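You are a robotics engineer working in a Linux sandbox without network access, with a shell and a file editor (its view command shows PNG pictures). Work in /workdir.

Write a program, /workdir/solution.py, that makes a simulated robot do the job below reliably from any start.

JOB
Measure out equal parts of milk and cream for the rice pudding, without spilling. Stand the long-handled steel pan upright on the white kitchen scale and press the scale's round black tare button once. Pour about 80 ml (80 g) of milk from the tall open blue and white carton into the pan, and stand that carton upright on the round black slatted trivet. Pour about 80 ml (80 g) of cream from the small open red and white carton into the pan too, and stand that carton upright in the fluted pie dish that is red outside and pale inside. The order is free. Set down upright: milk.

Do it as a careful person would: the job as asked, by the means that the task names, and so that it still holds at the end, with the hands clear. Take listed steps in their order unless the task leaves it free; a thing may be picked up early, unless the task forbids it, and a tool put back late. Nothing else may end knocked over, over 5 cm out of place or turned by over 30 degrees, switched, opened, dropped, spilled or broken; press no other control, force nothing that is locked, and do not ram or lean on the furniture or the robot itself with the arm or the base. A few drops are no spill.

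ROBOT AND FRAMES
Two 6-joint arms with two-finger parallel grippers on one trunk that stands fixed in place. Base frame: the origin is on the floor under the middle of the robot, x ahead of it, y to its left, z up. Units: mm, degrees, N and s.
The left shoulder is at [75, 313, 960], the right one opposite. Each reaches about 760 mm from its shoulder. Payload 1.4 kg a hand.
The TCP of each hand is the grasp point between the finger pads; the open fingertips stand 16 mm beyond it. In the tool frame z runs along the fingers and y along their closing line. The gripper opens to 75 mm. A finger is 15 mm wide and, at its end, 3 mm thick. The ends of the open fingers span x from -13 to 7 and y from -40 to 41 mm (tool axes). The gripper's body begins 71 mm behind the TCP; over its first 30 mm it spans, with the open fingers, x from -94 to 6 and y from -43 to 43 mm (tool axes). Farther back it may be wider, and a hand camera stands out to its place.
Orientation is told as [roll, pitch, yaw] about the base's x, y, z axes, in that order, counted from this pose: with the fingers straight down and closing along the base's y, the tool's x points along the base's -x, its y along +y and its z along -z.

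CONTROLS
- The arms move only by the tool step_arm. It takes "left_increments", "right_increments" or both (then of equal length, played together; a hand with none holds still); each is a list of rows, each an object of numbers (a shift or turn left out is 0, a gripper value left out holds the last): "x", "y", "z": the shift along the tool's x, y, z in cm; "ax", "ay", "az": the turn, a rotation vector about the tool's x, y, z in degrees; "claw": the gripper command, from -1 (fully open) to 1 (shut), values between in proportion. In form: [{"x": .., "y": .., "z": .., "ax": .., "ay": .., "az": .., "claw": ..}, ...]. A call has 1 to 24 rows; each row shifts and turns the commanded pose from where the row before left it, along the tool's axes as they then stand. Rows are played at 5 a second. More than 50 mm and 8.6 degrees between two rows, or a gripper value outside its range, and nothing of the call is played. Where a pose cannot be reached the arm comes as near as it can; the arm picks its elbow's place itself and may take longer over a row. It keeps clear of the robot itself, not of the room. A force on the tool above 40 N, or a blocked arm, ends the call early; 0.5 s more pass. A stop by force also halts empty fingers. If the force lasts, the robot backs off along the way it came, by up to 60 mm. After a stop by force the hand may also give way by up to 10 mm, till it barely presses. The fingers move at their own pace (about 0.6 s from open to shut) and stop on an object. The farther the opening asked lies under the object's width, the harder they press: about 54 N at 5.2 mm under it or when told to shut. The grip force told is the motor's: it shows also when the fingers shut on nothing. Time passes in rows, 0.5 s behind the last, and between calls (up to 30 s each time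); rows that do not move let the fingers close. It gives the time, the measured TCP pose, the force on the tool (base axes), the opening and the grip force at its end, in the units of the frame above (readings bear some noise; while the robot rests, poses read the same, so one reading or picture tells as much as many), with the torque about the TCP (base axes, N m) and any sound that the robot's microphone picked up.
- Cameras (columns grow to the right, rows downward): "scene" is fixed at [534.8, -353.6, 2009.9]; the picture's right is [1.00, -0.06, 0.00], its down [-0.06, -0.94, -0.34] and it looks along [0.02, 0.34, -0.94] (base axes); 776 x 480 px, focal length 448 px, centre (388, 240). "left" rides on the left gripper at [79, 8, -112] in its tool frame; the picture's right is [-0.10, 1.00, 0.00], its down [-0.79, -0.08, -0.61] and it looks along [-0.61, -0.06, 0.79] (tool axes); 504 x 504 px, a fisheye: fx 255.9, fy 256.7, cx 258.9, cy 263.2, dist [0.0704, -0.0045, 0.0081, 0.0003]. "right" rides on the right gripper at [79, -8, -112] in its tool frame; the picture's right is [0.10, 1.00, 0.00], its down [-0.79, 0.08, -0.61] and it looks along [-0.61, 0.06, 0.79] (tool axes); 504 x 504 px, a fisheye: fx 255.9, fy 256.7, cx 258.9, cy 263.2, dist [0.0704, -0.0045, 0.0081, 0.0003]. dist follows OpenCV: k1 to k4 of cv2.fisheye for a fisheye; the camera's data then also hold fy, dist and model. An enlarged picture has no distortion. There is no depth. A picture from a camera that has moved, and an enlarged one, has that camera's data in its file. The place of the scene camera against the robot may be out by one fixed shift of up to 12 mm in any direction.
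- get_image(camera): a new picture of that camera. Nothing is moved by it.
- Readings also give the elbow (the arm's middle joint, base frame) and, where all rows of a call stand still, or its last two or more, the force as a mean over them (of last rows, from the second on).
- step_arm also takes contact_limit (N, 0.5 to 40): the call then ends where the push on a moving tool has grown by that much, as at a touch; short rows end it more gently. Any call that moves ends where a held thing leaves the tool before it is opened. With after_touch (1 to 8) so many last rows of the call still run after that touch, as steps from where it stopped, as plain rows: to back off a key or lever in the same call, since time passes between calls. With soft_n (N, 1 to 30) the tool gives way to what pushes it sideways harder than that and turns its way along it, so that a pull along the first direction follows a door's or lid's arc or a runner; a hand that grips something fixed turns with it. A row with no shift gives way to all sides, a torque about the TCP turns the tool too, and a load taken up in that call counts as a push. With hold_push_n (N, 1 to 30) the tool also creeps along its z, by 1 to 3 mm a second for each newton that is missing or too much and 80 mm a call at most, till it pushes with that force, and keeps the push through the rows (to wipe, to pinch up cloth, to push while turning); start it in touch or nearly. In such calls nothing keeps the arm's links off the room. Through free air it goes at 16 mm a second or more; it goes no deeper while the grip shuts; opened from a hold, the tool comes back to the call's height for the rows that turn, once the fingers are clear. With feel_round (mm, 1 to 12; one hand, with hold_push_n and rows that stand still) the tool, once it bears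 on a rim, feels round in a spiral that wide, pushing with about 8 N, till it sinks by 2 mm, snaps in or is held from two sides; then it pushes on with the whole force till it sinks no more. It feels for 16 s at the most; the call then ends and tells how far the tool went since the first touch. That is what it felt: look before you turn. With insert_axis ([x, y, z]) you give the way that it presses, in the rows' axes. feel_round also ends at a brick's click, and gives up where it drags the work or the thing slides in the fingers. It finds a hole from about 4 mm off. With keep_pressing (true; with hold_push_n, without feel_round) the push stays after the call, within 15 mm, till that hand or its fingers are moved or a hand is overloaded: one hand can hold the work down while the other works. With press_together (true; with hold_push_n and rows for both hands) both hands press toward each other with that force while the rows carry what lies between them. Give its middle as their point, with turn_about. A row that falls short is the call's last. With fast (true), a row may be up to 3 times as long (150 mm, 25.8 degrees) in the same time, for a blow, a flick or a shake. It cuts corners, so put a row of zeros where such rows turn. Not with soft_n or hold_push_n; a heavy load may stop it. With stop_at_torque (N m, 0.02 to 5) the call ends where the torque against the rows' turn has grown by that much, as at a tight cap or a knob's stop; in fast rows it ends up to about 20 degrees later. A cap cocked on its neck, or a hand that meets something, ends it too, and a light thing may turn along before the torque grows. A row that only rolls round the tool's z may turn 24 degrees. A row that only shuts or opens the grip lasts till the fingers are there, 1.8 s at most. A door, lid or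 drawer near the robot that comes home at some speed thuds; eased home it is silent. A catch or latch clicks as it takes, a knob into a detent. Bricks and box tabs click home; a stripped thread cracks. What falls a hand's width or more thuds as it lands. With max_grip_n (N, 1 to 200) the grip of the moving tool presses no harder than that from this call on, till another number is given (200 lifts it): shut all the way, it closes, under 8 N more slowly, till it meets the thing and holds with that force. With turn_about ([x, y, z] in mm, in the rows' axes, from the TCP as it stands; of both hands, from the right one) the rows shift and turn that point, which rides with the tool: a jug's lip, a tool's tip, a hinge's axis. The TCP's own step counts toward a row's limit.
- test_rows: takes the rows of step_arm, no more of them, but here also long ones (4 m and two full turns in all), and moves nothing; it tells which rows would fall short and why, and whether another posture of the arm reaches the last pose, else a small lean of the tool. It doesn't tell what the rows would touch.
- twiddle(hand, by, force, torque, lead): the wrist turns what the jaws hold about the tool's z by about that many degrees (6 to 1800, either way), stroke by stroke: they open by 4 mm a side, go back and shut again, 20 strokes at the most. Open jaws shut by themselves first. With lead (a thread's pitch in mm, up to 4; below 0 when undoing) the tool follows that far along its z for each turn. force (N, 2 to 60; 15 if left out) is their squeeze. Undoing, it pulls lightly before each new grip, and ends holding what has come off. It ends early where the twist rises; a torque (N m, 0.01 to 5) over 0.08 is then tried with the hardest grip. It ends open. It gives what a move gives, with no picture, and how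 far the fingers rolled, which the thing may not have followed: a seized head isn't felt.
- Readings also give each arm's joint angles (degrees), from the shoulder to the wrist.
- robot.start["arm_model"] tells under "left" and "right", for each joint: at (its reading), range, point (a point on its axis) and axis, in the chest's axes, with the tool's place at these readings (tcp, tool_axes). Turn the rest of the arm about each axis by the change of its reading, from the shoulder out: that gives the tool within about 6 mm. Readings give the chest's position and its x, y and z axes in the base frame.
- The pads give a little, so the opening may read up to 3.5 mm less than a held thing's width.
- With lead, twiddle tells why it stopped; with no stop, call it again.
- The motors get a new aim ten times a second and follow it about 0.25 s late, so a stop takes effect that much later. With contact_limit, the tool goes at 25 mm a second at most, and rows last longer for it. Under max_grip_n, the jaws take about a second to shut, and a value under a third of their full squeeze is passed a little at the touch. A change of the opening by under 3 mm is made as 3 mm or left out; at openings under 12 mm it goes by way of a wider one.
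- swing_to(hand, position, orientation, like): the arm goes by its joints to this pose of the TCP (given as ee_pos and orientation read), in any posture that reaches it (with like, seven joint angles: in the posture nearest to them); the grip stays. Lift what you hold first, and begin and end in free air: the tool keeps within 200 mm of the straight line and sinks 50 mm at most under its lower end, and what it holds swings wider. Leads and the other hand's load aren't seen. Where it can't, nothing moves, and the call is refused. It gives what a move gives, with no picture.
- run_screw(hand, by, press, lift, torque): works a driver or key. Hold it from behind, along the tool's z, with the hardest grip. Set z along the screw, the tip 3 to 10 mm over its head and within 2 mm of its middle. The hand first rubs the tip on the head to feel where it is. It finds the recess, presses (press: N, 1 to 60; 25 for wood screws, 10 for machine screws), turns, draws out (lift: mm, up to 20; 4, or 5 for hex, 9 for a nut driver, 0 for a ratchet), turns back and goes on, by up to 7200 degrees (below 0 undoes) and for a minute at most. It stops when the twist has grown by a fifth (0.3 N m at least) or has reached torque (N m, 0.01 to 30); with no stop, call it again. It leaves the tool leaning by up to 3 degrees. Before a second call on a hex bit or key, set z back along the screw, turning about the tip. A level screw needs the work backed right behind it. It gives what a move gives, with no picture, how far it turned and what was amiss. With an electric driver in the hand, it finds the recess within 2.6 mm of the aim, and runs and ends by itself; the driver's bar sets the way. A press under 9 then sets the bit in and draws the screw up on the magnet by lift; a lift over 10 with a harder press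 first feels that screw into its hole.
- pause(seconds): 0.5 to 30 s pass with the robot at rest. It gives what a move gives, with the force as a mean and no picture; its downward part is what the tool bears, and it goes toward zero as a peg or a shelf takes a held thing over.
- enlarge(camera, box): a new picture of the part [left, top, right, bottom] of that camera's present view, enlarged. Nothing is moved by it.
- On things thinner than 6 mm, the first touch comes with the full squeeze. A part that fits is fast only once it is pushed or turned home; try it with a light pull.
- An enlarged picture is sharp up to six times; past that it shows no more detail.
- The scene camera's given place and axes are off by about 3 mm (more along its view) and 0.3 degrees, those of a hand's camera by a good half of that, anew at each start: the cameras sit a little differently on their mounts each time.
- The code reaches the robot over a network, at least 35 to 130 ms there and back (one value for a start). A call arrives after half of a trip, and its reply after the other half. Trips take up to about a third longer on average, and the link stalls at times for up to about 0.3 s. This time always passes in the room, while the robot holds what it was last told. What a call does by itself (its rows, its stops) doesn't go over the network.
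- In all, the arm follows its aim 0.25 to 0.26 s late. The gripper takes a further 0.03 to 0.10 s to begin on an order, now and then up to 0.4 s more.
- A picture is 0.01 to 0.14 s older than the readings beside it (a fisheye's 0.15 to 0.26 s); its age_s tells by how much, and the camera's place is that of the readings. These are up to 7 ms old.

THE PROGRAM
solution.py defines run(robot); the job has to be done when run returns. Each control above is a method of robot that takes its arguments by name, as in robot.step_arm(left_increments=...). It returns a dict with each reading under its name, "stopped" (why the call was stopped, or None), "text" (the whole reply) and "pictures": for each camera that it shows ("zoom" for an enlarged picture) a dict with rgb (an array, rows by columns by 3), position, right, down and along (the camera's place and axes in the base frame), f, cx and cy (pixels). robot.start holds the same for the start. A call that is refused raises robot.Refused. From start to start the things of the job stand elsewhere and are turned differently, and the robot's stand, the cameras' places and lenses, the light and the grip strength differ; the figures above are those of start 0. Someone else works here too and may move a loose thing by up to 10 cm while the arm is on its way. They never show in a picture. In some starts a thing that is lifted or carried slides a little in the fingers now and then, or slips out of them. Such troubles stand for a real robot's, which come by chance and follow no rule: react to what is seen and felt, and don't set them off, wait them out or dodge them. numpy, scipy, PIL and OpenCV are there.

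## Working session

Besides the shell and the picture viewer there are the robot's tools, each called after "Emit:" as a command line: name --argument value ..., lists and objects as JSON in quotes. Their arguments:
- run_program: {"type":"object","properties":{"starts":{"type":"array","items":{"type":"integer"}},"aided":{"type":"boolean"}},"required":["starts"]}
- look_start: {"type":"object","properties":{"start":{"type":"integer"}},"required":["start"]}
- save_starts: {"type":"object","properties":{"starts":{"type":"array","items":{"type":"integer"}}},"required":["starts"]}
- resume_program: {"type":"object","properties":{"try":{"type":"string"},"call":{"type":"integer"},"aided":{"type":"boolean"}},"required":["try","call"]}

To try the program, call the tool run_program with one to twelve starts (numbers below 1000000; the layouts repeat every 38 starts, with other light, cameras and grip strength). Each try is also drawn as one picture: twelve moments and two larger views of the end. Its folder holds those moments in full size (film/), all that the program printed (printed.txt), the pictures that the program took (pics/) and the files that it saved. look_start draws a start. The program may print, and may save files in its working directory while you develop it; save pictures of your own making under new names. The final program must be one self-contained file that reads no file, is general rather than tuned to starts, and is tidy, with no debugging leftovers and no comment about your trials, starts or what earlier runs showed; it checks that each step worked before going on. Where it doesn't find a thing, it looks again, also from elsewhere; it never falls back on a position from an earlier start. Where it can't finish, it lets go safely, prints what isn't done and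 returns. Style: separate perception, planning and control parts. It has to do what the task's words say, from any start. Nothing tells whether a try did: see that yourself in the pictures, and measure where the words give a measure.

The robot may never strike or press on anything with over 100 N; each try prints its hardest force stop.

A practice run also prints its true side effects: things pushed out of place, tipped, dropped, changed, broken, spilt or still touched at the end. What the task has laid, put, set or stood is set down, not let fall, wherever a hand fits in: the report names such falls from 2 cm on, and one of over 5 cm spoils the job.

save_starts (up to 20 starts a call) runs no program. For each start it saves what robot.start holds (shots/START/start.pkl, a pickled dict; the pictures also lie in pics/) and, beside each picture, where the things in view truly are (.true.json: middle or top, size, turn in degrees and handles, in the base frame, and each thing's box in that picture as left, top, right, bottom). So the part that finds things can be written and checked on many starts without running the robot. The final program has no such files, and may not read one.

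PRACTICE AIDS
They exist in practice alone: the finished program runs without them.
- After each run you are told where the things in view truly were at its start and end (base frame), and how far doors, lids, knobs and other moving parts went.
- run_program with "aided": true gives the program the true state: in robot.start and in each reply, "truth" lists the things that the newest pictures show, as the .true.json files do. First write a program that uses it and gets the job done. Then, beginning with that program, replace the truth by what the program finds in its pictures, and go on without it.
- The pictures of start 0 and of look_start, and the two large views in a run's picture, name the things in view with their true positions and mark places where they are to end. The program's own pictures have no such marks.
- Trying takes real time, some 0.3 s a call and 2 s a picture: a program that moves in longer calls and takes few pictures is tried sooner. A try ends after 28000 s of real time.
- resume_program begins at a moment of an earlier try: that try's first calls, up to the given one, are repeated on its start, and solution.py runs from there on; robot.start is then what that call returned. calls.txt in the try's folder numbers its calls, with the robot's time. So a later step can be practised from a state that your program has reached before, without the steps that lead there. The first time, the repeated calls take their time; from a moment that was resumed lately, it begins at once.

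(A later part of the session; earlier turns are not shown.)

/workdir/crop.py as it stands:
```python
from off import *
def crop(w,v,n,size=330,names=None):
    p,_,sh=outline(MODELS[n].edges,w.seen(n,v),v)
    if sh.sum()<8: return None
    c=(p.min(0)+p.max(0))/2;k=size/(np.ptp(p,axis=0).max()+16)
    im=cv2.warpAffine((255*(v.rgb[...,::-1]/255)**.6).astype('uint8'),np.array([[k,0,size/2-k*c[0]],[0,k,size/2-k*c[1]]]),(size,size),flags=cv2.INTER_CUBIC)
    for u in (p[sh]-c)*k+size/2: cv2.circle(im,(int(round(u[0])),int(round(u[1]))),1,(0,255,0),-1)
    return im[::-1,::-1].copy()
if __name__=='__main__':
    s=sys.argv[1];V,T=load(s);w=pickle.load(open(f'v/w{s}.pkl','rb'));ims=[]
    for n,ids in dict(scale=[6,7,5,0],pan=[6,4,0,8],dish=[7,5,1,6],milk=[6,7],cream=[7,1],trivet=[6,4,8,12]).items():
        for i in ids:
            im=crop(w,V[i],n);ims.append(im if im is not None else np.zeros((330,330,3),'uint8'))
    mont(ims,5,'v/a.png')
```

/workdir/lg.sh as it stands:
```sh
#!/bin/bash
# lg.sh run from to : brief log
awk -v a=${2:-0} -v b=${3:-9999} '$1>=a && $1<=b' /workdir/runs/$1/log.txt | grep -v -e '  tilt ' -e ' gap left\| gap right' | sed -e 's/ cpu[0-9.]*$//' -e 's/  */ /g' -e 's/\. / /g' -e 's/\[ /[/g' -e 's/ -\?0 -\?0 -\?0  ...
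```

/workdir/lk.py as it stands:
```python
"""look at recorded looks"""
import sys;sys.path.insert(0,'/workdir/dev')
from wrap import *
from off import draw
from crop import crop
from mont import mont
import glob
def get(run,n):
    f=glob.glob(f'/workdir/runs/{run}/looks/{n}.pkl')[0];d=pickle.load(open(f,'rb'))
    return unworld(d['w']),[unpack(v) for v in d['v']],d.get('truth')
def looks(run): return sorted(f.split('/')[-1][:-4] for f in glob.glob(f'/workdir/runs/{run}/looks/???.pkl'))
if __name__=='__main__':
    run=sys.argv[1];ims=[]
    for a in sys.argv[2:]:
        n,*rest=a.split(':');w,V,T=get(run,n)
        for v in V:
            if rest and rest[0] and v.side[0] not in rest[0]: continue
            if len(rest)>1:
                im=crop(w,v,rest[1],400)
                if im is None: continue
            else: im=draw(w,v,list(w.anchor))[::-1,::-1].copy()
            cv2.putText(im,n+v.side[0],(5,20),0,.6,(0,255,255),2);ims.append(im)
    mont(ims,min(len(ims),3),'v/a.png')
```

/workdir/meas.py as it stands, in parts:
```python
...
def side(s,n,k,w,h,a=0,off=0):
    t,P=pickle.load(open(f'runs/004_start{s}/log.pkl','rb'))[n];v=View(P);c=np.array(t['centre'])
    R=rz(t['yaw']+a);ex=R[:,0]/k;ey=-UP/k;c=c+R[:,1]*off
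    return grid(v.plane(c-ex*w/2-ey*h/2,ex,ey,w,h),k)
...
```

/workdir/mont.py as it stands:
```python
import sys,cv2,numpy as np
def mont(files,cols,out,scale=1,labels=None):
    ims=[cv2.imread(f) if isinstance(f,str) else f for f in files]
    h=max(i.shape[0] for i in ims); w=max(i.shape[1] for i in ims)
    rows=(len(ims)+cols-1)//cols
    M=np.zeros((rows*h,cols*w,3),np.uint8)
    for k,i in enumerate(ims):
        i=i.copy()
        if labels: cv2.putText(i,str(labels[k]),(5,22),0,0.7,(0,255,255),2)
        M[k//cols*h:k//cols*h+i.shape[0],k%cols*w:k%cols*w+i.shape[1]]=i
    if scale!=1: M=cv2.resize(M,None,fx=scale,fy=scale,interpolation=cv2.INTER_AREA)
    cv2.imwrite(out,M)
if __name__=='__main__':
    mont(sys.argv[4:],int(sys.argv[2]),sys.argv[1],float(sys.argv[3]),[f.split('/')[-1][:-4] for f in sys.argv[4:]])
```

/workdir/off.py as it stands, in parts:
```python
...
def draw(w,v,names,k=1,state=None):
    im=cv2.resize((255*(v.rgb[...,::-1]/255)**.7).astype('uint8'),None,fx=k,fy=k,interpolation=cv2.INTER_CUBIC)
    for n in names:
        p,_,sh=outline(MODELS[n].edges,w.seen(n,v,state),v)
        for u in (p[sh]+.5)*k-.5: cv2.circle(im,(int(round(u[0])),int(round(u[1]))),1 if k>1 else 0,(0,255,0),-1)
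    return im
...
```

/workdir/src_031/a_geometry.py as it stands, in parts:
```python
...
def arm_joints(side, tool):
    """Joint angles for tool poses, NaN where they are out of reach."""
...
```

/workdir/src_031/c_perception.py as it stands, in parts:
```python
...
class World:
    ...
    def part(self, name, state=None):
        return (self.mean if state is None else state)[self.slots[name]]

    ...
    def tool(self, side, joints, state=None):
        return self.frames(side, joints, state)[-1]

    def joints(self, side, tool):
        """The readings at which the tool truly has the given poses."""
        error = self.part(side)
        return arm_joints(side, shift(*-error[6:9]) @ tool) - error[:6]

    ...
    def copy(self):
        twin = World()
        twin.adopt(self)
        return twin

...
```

```bash
cd /workdir && W=210 ./lg.sh 031_start230 93 104; grep 'gap left 0.0' runs/031_start230/log.txt runs/031_start220/log.txt; W=210 ./lg.sh 031_start230 140 165 | grep -v ' go \|route'; python3 lk.py 031_start230 093:l 097:l 104:l 110:l 126:l 137:l
```

```text
 93 125.7 look dis 57:103 mil 97:95 cre 55:115 sca 105:96 pan 131:66/60/65/64/22 tri 15:97 rel[2 -0.4 -0.7 -0 0.1 -0.2]
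 98 131.1 bear left off [1.1 -0.3 0.8] F3.8
 99 133.3 go left [-7.6 1.1 -2.2 -0.5 -1.3 -0.1] gap7
101 135.0 !!! Lost pan
101 135.0 FIND pan
104 136.0 look dis 57:103 mil 120:110 cre 55:113 sca 102:95 pan 150:26/18/25/58/35/10/12 tri 22:60/71/33/41/28/58 
runs/031_start230/log.txt: 54  81.4   gap left 0.0 7.0
runs/031_start230/log.txt: 94 128.6   gap left 0.0 7.0
runs/031_start230/log.txt:170 227.6   gap left 0.0 7.2
runs/031_start230/log.txt:276 356.3   gap left 0.0 64.6
runs/031_start220/log.txt: 94 129.6   gap left 0.0 9.4
runs/031_start220/log.txt:130 174.9   gap left 0.0 8.9
runs/031_start220/log.txt:247 312.3   gap left 0.0 66.5
140 191.6 look dis 92:104 mil 108:115 cre 76:110 sca 160:98 pan 172:97 tri 54:107 
144 194.3 look dis 92:105 mil 108:112 cre 76:112 sca 162:99 pan 175:93 tri 57:109 
148 199.0 look dis 72:102 mil 107:112 cre 84:107 sca 137:97 pan 175:97 tri 71:116 
148 199.0 found pan 349:100/98/97
148 199.0 TAKE pan
148 199.0 grip 2.8 left (-48 -41 61|-48 34 12)
148 199.0 PARK right
153 211.9 look dis 59:100 mil 117:118 cre 55:113 sca 135:96 pan 134:121 tri 53:96 
157 215.1 look dis 61:101 mil 109:120 cre 55:111 sca 136:99 pan 141:121 tri 23:97 rel[47.3 -9.7 33.9 -0.2 -0.4 -0.1]
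161 218.1 look dis 61:101 mil 106:120 cre 55:113 sca 135:99 pan 142:114 tri 21:105 rel[37.8 -7.6 25.8 -0 -0 0.2]
165 220.9 look dis 61:100 mil 102:119 cre 55:117 sca 134:99 pan 133:104 tri 20:106 rel[28.1 -6 18.2 0.2 -0.1 0.4]
```

View /workdir/v/a.png

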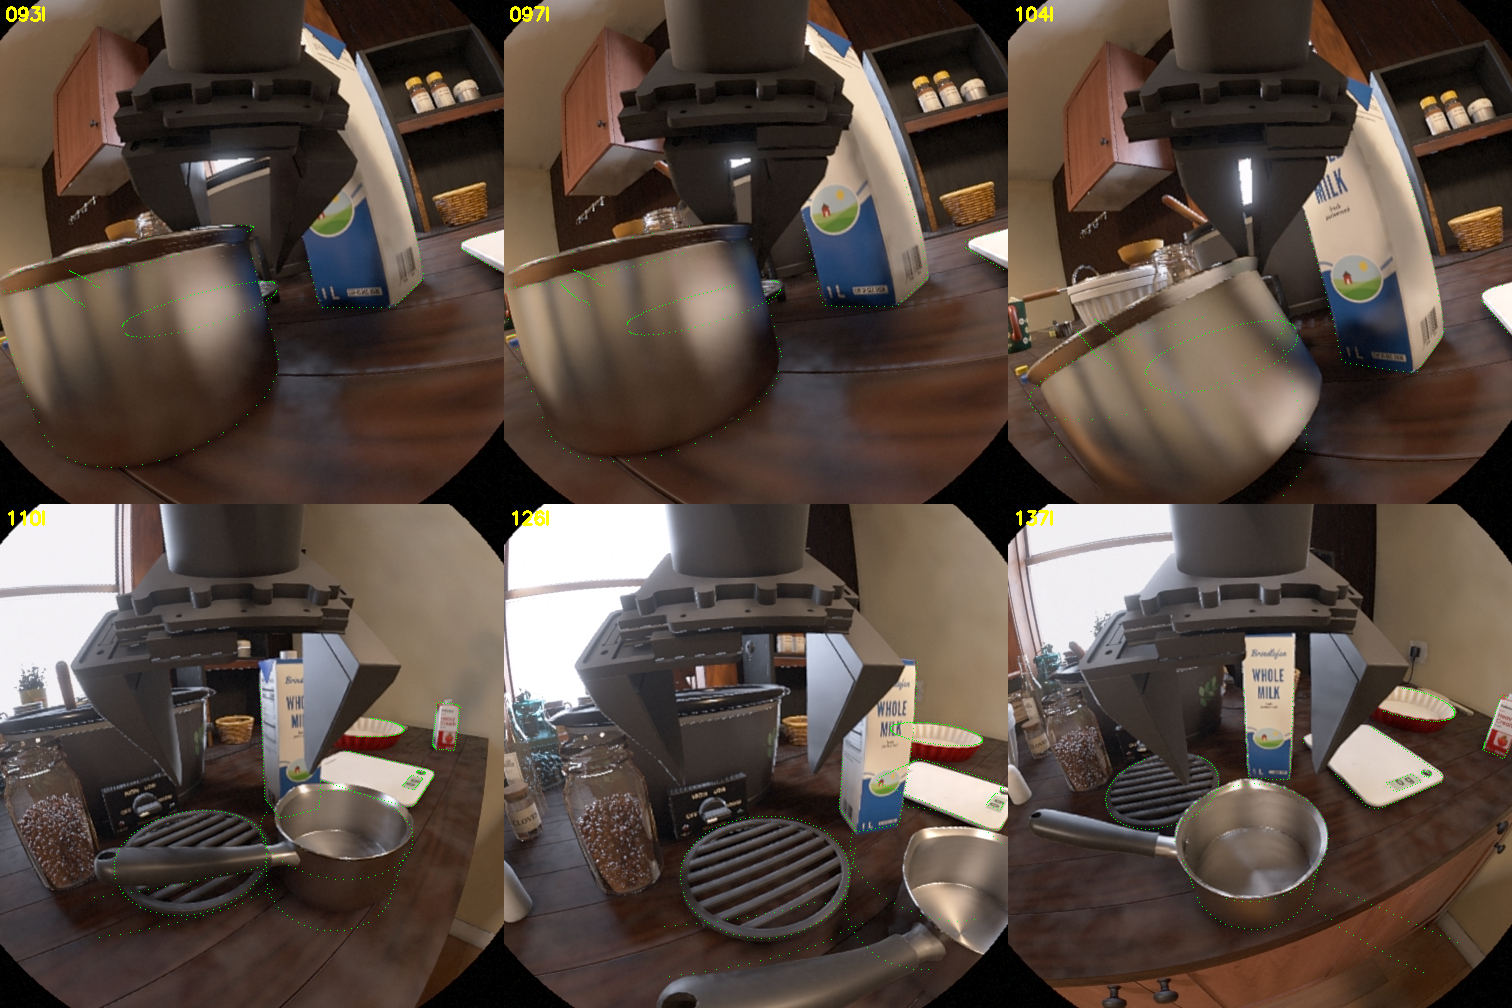

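```bash
cd /workdir && cat > lk2.py <<'E'
"""overlay before and after tracking: run:look:side ..."""
from lk import *
ims=[]
for a in sys.argv[1:]:
    run,n,s,*nm=a.split(':');w,V,T=get('031_start'+run if '_' not in run else run,n)
    v=[v for v in V if v.side[0]==s][0]
    if nm: im=crop(w,v,nm[0],504)
    else: im=draw(w,v,list(w.anchor))[::-1,::-1].copy()
    cv2.putText(im,a,(5,20),0,.6,(0,255,255),2);ims.append(im)
mont(ims,min(len(ims),3),'v/a.png')
E
python3 lk2.py 215:174:l 213:369:l:milk 213:369:r:milk 235:162:l 220:053:l 220:093:l
```

```text
Traceback (most recent call last):
  File "/workdir/lk2.py", line 10, in <module>
    mont(ims,min(len(ims),3),'v/a.png')
    ~~~~^^^^^^^^^^^^^^^^^^^^^^^^^^^^^^^
  File "/workdir/mont.py", line 4, in mont
    h=max(i.shape[0] for i in ims); w=max(i.shape[1] for i in ims)
  File "/workdir/mont.py", line 4, in <genexpr>
    h=max(i.shape[0] for i in ims); w=max(i.shape[1] for i in ims)
          ^^^^^^^
AttributeError: 'NoneType' object has no attribute 'shape'
```

View /workdir/v/a.png

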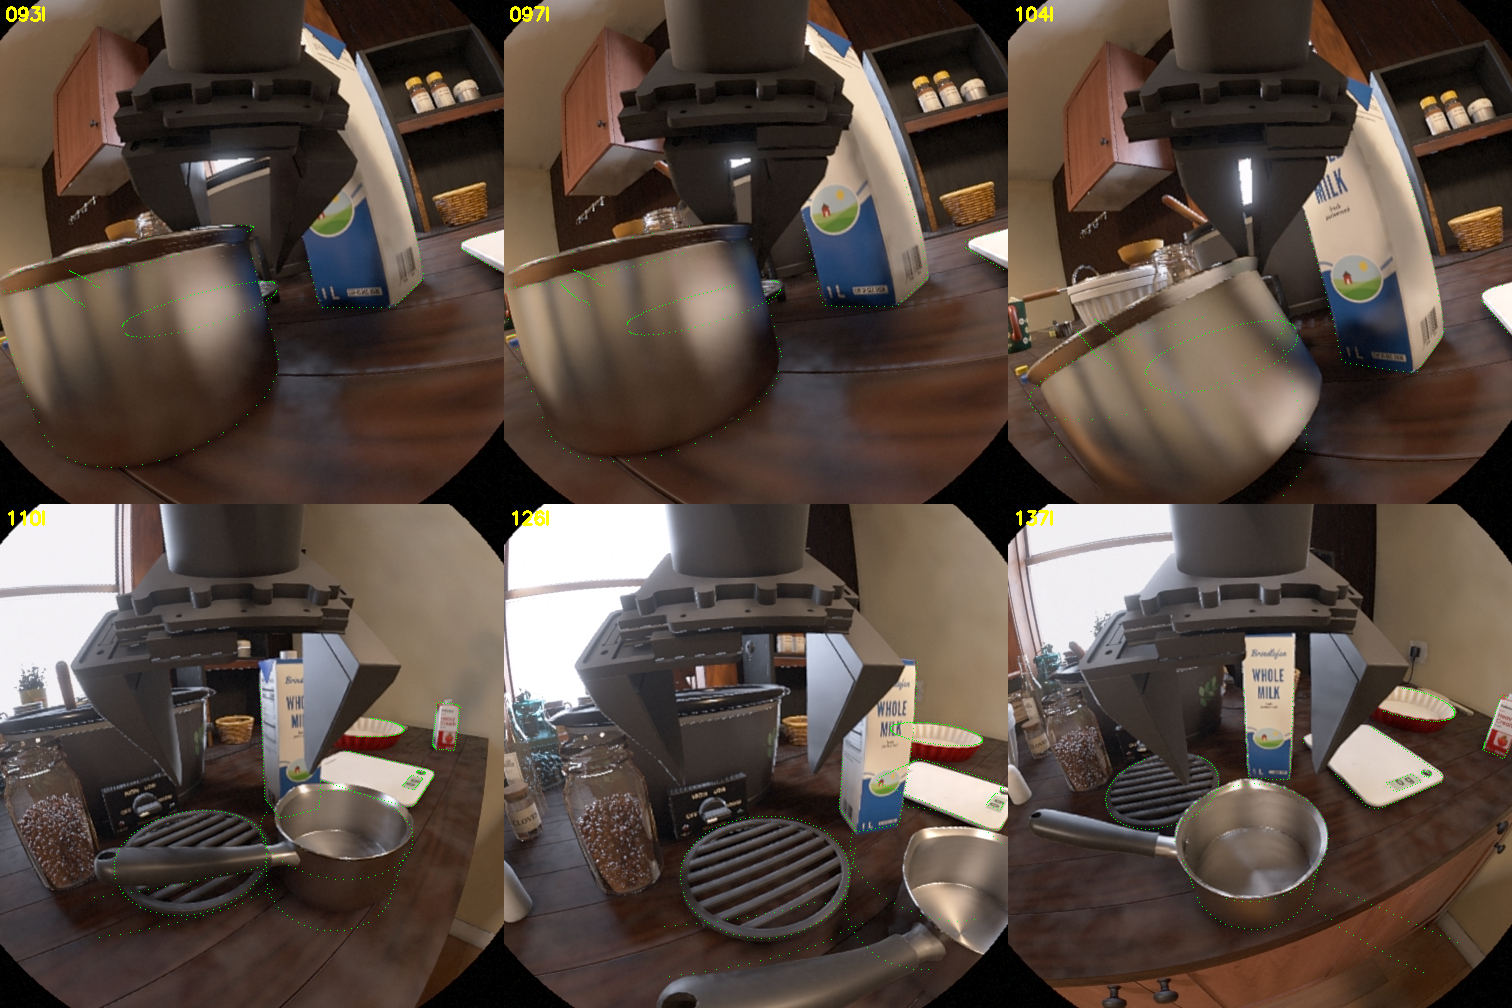

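```bash
cd /workdir && sed -i 's/    cv2.putText(im,a/    if im is None: continue\n    cv2.putText(im,a/' lk2.py; python3 lk2.py 215:174:l 213:369:l:milk 213:369:r:milk 235:162:l 220:053:l 220:093:l 235:162:r:trivet
```

```text
(no output)
```

View /workdir/v/a.png

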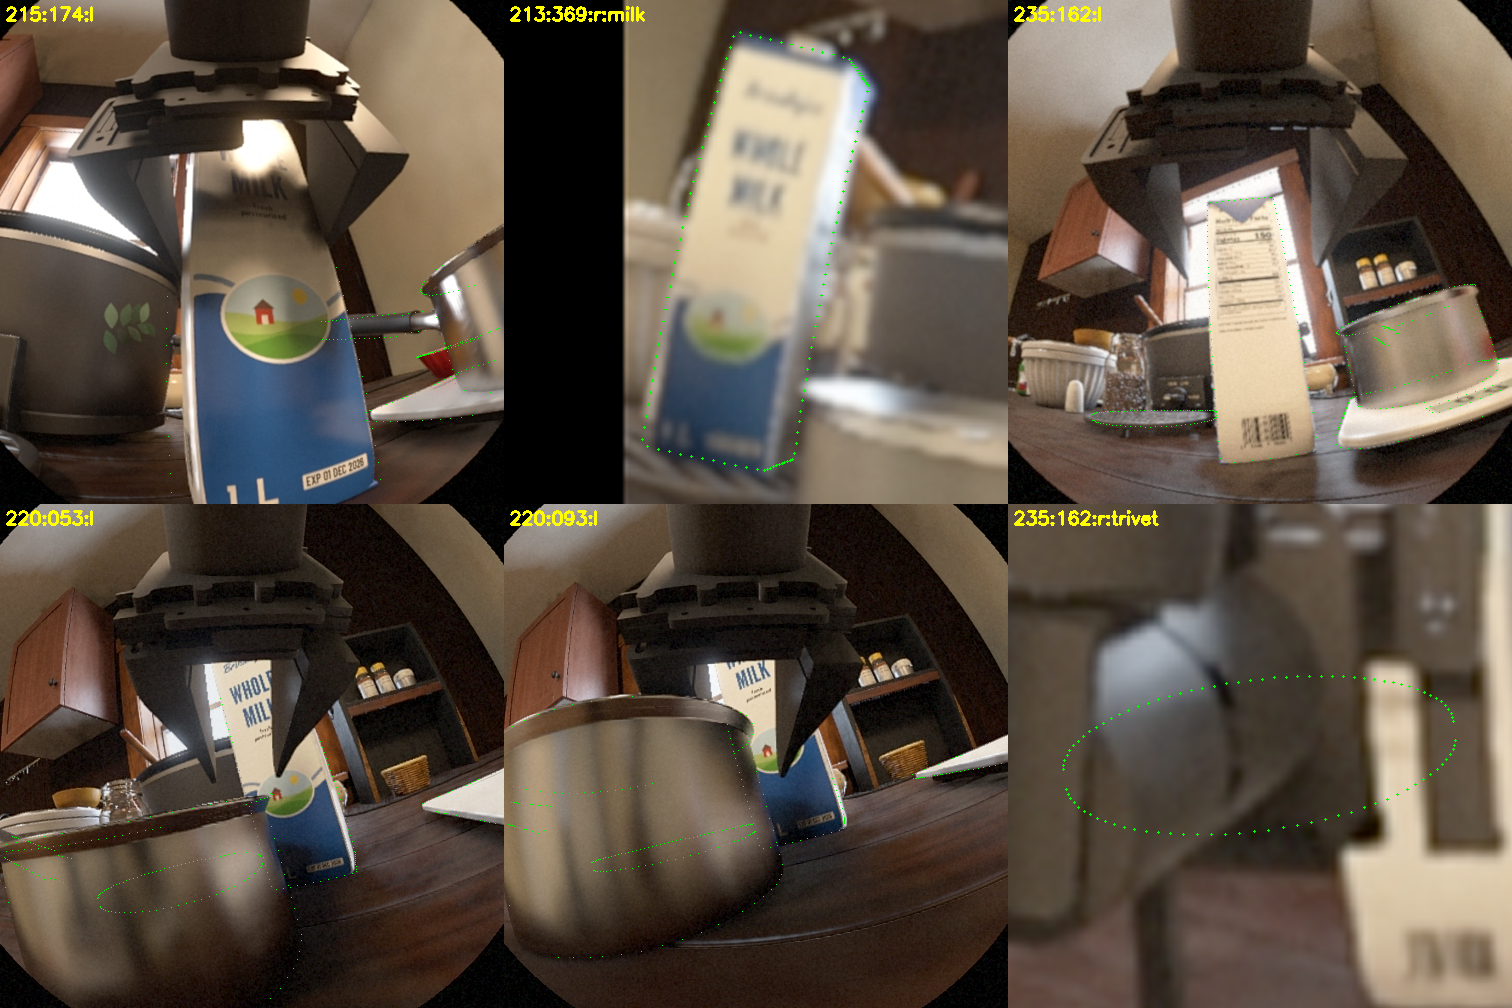

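```bash
cd /workdir && W=220 ./lg.sh 031_start215 0 31 | cut -c1-200;  W=220 ./lg.sh 031_start215 150 215 | grep -v PARK| sed -e 's/dis [0-9:/]* //' -e 's/cre [0-9:/]* //' | grep -v route; W=220 ./lg.sh 031_start220 0 58 | sed -e 's/dis [0-9:/]* //' -e 's/cre [0-9:/]* //'; python3 - <<'E'
from lk import *
for r,ns in(('215',('162','166','170','174')),('220',('045','049','053','093'))):
  for n in ns:
    w,V,T=get('031_start'+r,n);print(r,n,V[0].joints['left'],w.part('left')[:9],arm_joints('left',w.tool('left',V[0].joints['left'])))
E
```

```text
 31 34.8 survey dis 643:102 mil 765:108/110 cre 580:101 sca 1060:99/99 pan 989:92 tri 273:107
 31 34.8 left [0.2 1 -0.1 -0.4 -0.1 -1.8 -15.7 2.8 7 ]
 31 34.8 right [0.1 0.9 -0.1 2.5 -0.1 0 -12 -1.9 10.6]
 31 34.8 dish[814 -306 900|0 l0.2] milk[722 152 900|76 l0.1] cream[558 -173 900|73 l0.0] scale[653 -20 900|-0 l0.2] pan[565 251 900|87 l0.0] trivet[697 330 900|-0 l0.0]
 31 34.8 TAKE pan
 31 34.8 grip 9.2 left (-55 -32 61|-60 27 11)
 31 34.8 PARK right
154 202.5 look mil 110:116 sca 126:107 pan 140:110 tri 91:80 
158 208.2 look mil 123:115 sca 86:103 pan 122:88 tri 59:90 Dtri[-1.8 2.5 -0.1 0 0 -0.4] Dl[-0.1 -1.3 -1.3]
159 210.2 go left [7.7 -0.6 -0.9 -0.2 0.9 -0.1] gap74
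162 211.2 look mil 112:115 sca 83:101 pan 119:82 tri 58:91 Dtri[-2 1.7 0 0 0 -0.1] rel[-8.2 -0.8 82.5 1.1 -0.8 0.2]
163 213.2 go left [0.2 -0.8 -1.4 0.1 -0.1 0 ] gap74
166 214.3 look mil 111:110 sca 84:102 pan 116:93 tri 50:104 rel[-0.3 1 68.6 0.1 0 -0 ]
167 216.2 go left [-0.7 -3.3 0.7 0.5 -0 0.2] gap74
170 217.2 look mil 99:115 sca 82:103 pan 115:92 tri 44:109 Dl[0.4 1.6 -0.1] rel[0.5 -0 53.5 -0.4 0 -0.1]
171 220.2 go left [-0.6 0.9 -0 0.1 -0.2 -0.2] gap74
174 221.3 look mil 49:79/107/80/46/43 sca 76:104 pan 112:105 tri 24:117 Dmil[0.7 -6.7 -0 -0.2 0.1 15.7] rel[-0.4 -1.2 6.2 -15.7 -0.1 -1.4]
174 221.3 !!! Lost milk
175 226.4 go left [7.3 3.8 -0.5 -0.3 1.1 -0 ] gap74
175 226.4 FIND milk
178 227.5 look mil 134:109 sca 84:105 pan 122:81 tri 61:97 
183 235.5 look mil 131:118 sca 141:105 pan 157:109 tri 89:90 Dtri[-1.9 -0.9 -0] Dl[1.2 0.8 -0.4]
187 239.7 look mil 120:114 sca 111:102 pan 167:99 tri 103:110 Dtri[2.2 -0 -0 -0 0 0.1]
187 239.7 found mil 251:97/98/98
187 239.7 TAKE milk
187 239.7 grip 8.4 left (0 4 115|-90 6 0)
192 250.1 look mil 118:108 sca 78:103 pan 111:83 tri 61:92 
193 252.1 go left [2.8 3 0.6 -0.6 0.3 0.3] gap74
196 253.1 look mil 119:110 sca 76:105 pan 112:88 tri 59:93 rel[-3.3 -1.9 81.5 1.3 -0.3 -0.2]
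197 255.3 go left [1.2 1.3 0.1 -0.1 0.2 0.1] gap74
200 256.4 look mil 100:101 sca 74:104 pan 113:81 tri 57:98 rel[-1.5 -0.8 66.2 0.4 -0.2 -0.1]
201 258.3 go left [0.6 1.7 0.4 -0.1 0.2 0 ] gap74
204 259.3 look mil 99:89 sca 73:103 pan 113:82 tri 51:106 rel[-0.1 -1.8 53 0.4 -0.1 -0 ]
205 262.3 go left [-1.4 0.3 -0.3 0 0.1 -0.2] gap74
208 263.4 look mil 48:104 sca 72:103 pan 115:78/83/61/32 tri 39:102 rel[1.1 -0.4 0.7 0.1 -0.2 0.1]
213 268.9 bear left off [1.1 0.4 4.3] F2.0
214 271.1 go left [4.8 0.1 2.1 0 0.2 0.2] gap67
 32 35.5 survey mil 805:99/98 sca 1057:99 pan 900:92 tri 222:104/28
 32 35.5 left [0.2 0.7 0.4 -2.4 -0.1 -1.6 7.3 -1.2 8.7]
 32 35.5 right [0.2 0.4 -0.8 -6.6 2.5 0.5 -17.5 1.5 1.4]
 32 35.5 dish[809 -298 900|-0 l0.0] milk[727 182 900|-3 l0.0] cream[535 -205 901|51 l0.0] scale[687 -24 900|-0 l0.1] pan[599 248 900|87 l0.0] trivet[732 327 900|-0 l0.0]
 32 35.5 TAKE pan
 32 35.5 grip 16.6 left (-55 -32 61|-61 22 11)
 32 35.5 PARK right
 33 62.0 route left (317 255 1193|-10 47 2) (628 192 1043|26 22 11)
 37 66.2 look mil 106:105 sca 174:98 pan 183:84 tri 31:99 
 41 70.7 look mil 112:109 sca 101:89 pan 128:87 tri 10:63 
 42 72.7 go left [2.2 -2.7 0.6 0.3 0.2 0.2] gap34
 45 73.8 look mil 96:103 sca 101:90 pan 137:82 tri 11:80 rel[54.9 -7.8 21.1 0.5 -0.4 0.2]
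 46 75.8 go left [0 -1 -0.6 -0.3 0.1 0 ] gap34
 49 76.9 look mil 94:100 sca 103:89 pan 131:77/85/80/33 tri 4:125 rel[42.3 -7.6 15.9 0.9 -0.3 0.1]
 50 79.5 go left [0.4 -0.1 -1 0.1 0.3 0.1] gap34
 53 80.5 look mil 88:100 sca 107:90 pan 125:46/48/41/44/11/21 tri 2:51 rel[30.4 -5.4 13.6 -0.2 -0.3 -0.1]
 53 80.5 NEED pan
215 162 [ 10.   27.8 101.1 -32.6  84.1   0.9] [  0.4   0.8  -0.4   0.3   0.3  -1.7 -16.6   2.1   7.4] [ 10.6  24.6 104.9 -32.5  84.5  -0.8]
215 166 [  9.8  30.5  96.5 -31.6  82.7   0.8] [  0.4   0.8  -0.4   0.4   0.3  -1.7 -16.6   2.1   7.4] [ 10.4  27.3 100.5 -31.6  83.1  -0.9]
215 170 [ 10.   33.7  91.5 -29.8  82.4   0.8] [  0.4   0.8  -0.4   0.4   0.2  -1.7 -16.6   2.1   7.4] [ 10.6  30.4  95.8 -30.   82.8  -0.9]
215 174 [ 10.7  45.9  72.1 -22.8  83.4   1.2] [  0.3   0.8  -0.4   0.5   0.3  -1.8 -16.5   2.1   7.4] [ 11.1  42.2  77.8 -24.   83.9  -0.5]
220 045 [ 21.8  31.7  77.9  13.1 134.1  13.7] [ 0.2  0.8  0.3 -2.4 -0.1 -1.7  7.7 -1.1  8.2] [ 21.7  34.1  73.8  13.4 133.8  11.9]
220 049 [ 21.8  31.3  81.6   9.4 133.9  13.2] [ 0.2  0.8  0.3 -2.5 -0.1 -1.7  7.7 -1.   8.2] [ 21.7  33.6  77.7   9.5 133.6  11.4]
220 053 [ 21.7  30.9  85.    6.  132.8  12.7] [ 0.2  0.9  0.3 -2.5 -0.1 -1.7  8.1 -0.6  8.1] [ 21.6  33.1  81.3   6.  132.5  10.8]
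220 093 [ 21.6  33.5  89.4  -1.  132.4  12.4] [ 0.2  0.9  0.3 -2.7 -0.1 -1.7  8.  -0.3  8.2] [ 21.5  35.4  86.1  -1.3 132.   10.5]
```

```bash
cd /workdir && W=220 ./lg.sh 031_start220 108 142 | sed -e 's/dis [0-9:/]* //' -e 's/cre [0-9:/]* //' | grep -v 'route\|PARK'; python3 lk2.py 220:081:l 220:085:l 220:089:l 220:125:l 220:129:l 220:133:l
```

```text
108 147.9 look mil 83:108 sca 180:96 pan 189:97 tri 35:100 
108 147.9 found pan 382:89/90/90
108 147.9 TAKE pan
108 147.9 grip 17.0 left (-55 -32 61|-61 22 11)
113 157.7 look mil 109:108 sca 96:92 pan 129:77/56/85 tri 9:65 Dpan[1.4 0.2 -0 0 0 -2.4]
114 160.4 go left [1.3 0.5 0.9 -0.1 0.1 0 ] gap34
117 161.4 look mil 101:100 sca 102:93 pan 137:78/45/55 tri 10:72 Dl[0.1 -1.3 -1 ] rel[54.4 -9.9 21.4 0.1 -0.2 -0.1]
118 164.0 go left [0.7 -0.3 0.7 -0.1 -0 -0.2] gap34
121 165.1 look mil 92:104 sca 102:91 pan 131:78/81/78/41/55 tri 3:69 rel[42.8 -7.6 16.1 -0.1 0 0.2]
122 167.6 go left [1.2 -1 -0.5 0.1 0.2 0.1] gap34
125 168.7 look mil 85:85 sca 104:91 pan 126:51/56/54/16/36 tri 2:64 Dmil[2.3 0.7 -0 0 0 3.2] rel[29.6 -5.2 12.8 -0 -0.2 -0 ]
126 171.8 go left [0.6 -1.2 -0.9 0.1 0.1 0.4] gap34
129 172.9 look mil 64:104 sca 109:90 pan 81:81 tri 0:0 Dpan[-1.7 1.4 0.1 0 0 -0.8] rel[1.1 0.3 -1.6 0.6 -0.1 -0.2]
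134 177.5 bear left off [-0.1 4.2 4.2] F3.8
135 179.7 go left [1.4 2.7 3 -1 -0 -0.3] gap7
138 182.6 trim left off [-0.6 -1 -1.4] bias [0 -0.3 1 -0.9 0 -0.2] F4.1
141 183.7 look mil 85:95 sca 104:92 pan 88:99/62 tri 3:43 Dpan[-0.7 -12.2 -3.3 -5.1 1.9 -2.8] held[607 246 938|84 l5.1] F4.1 gap7.2
141 183.7 LEAVE pan scale [683 -10 918|7 l0.2]
```

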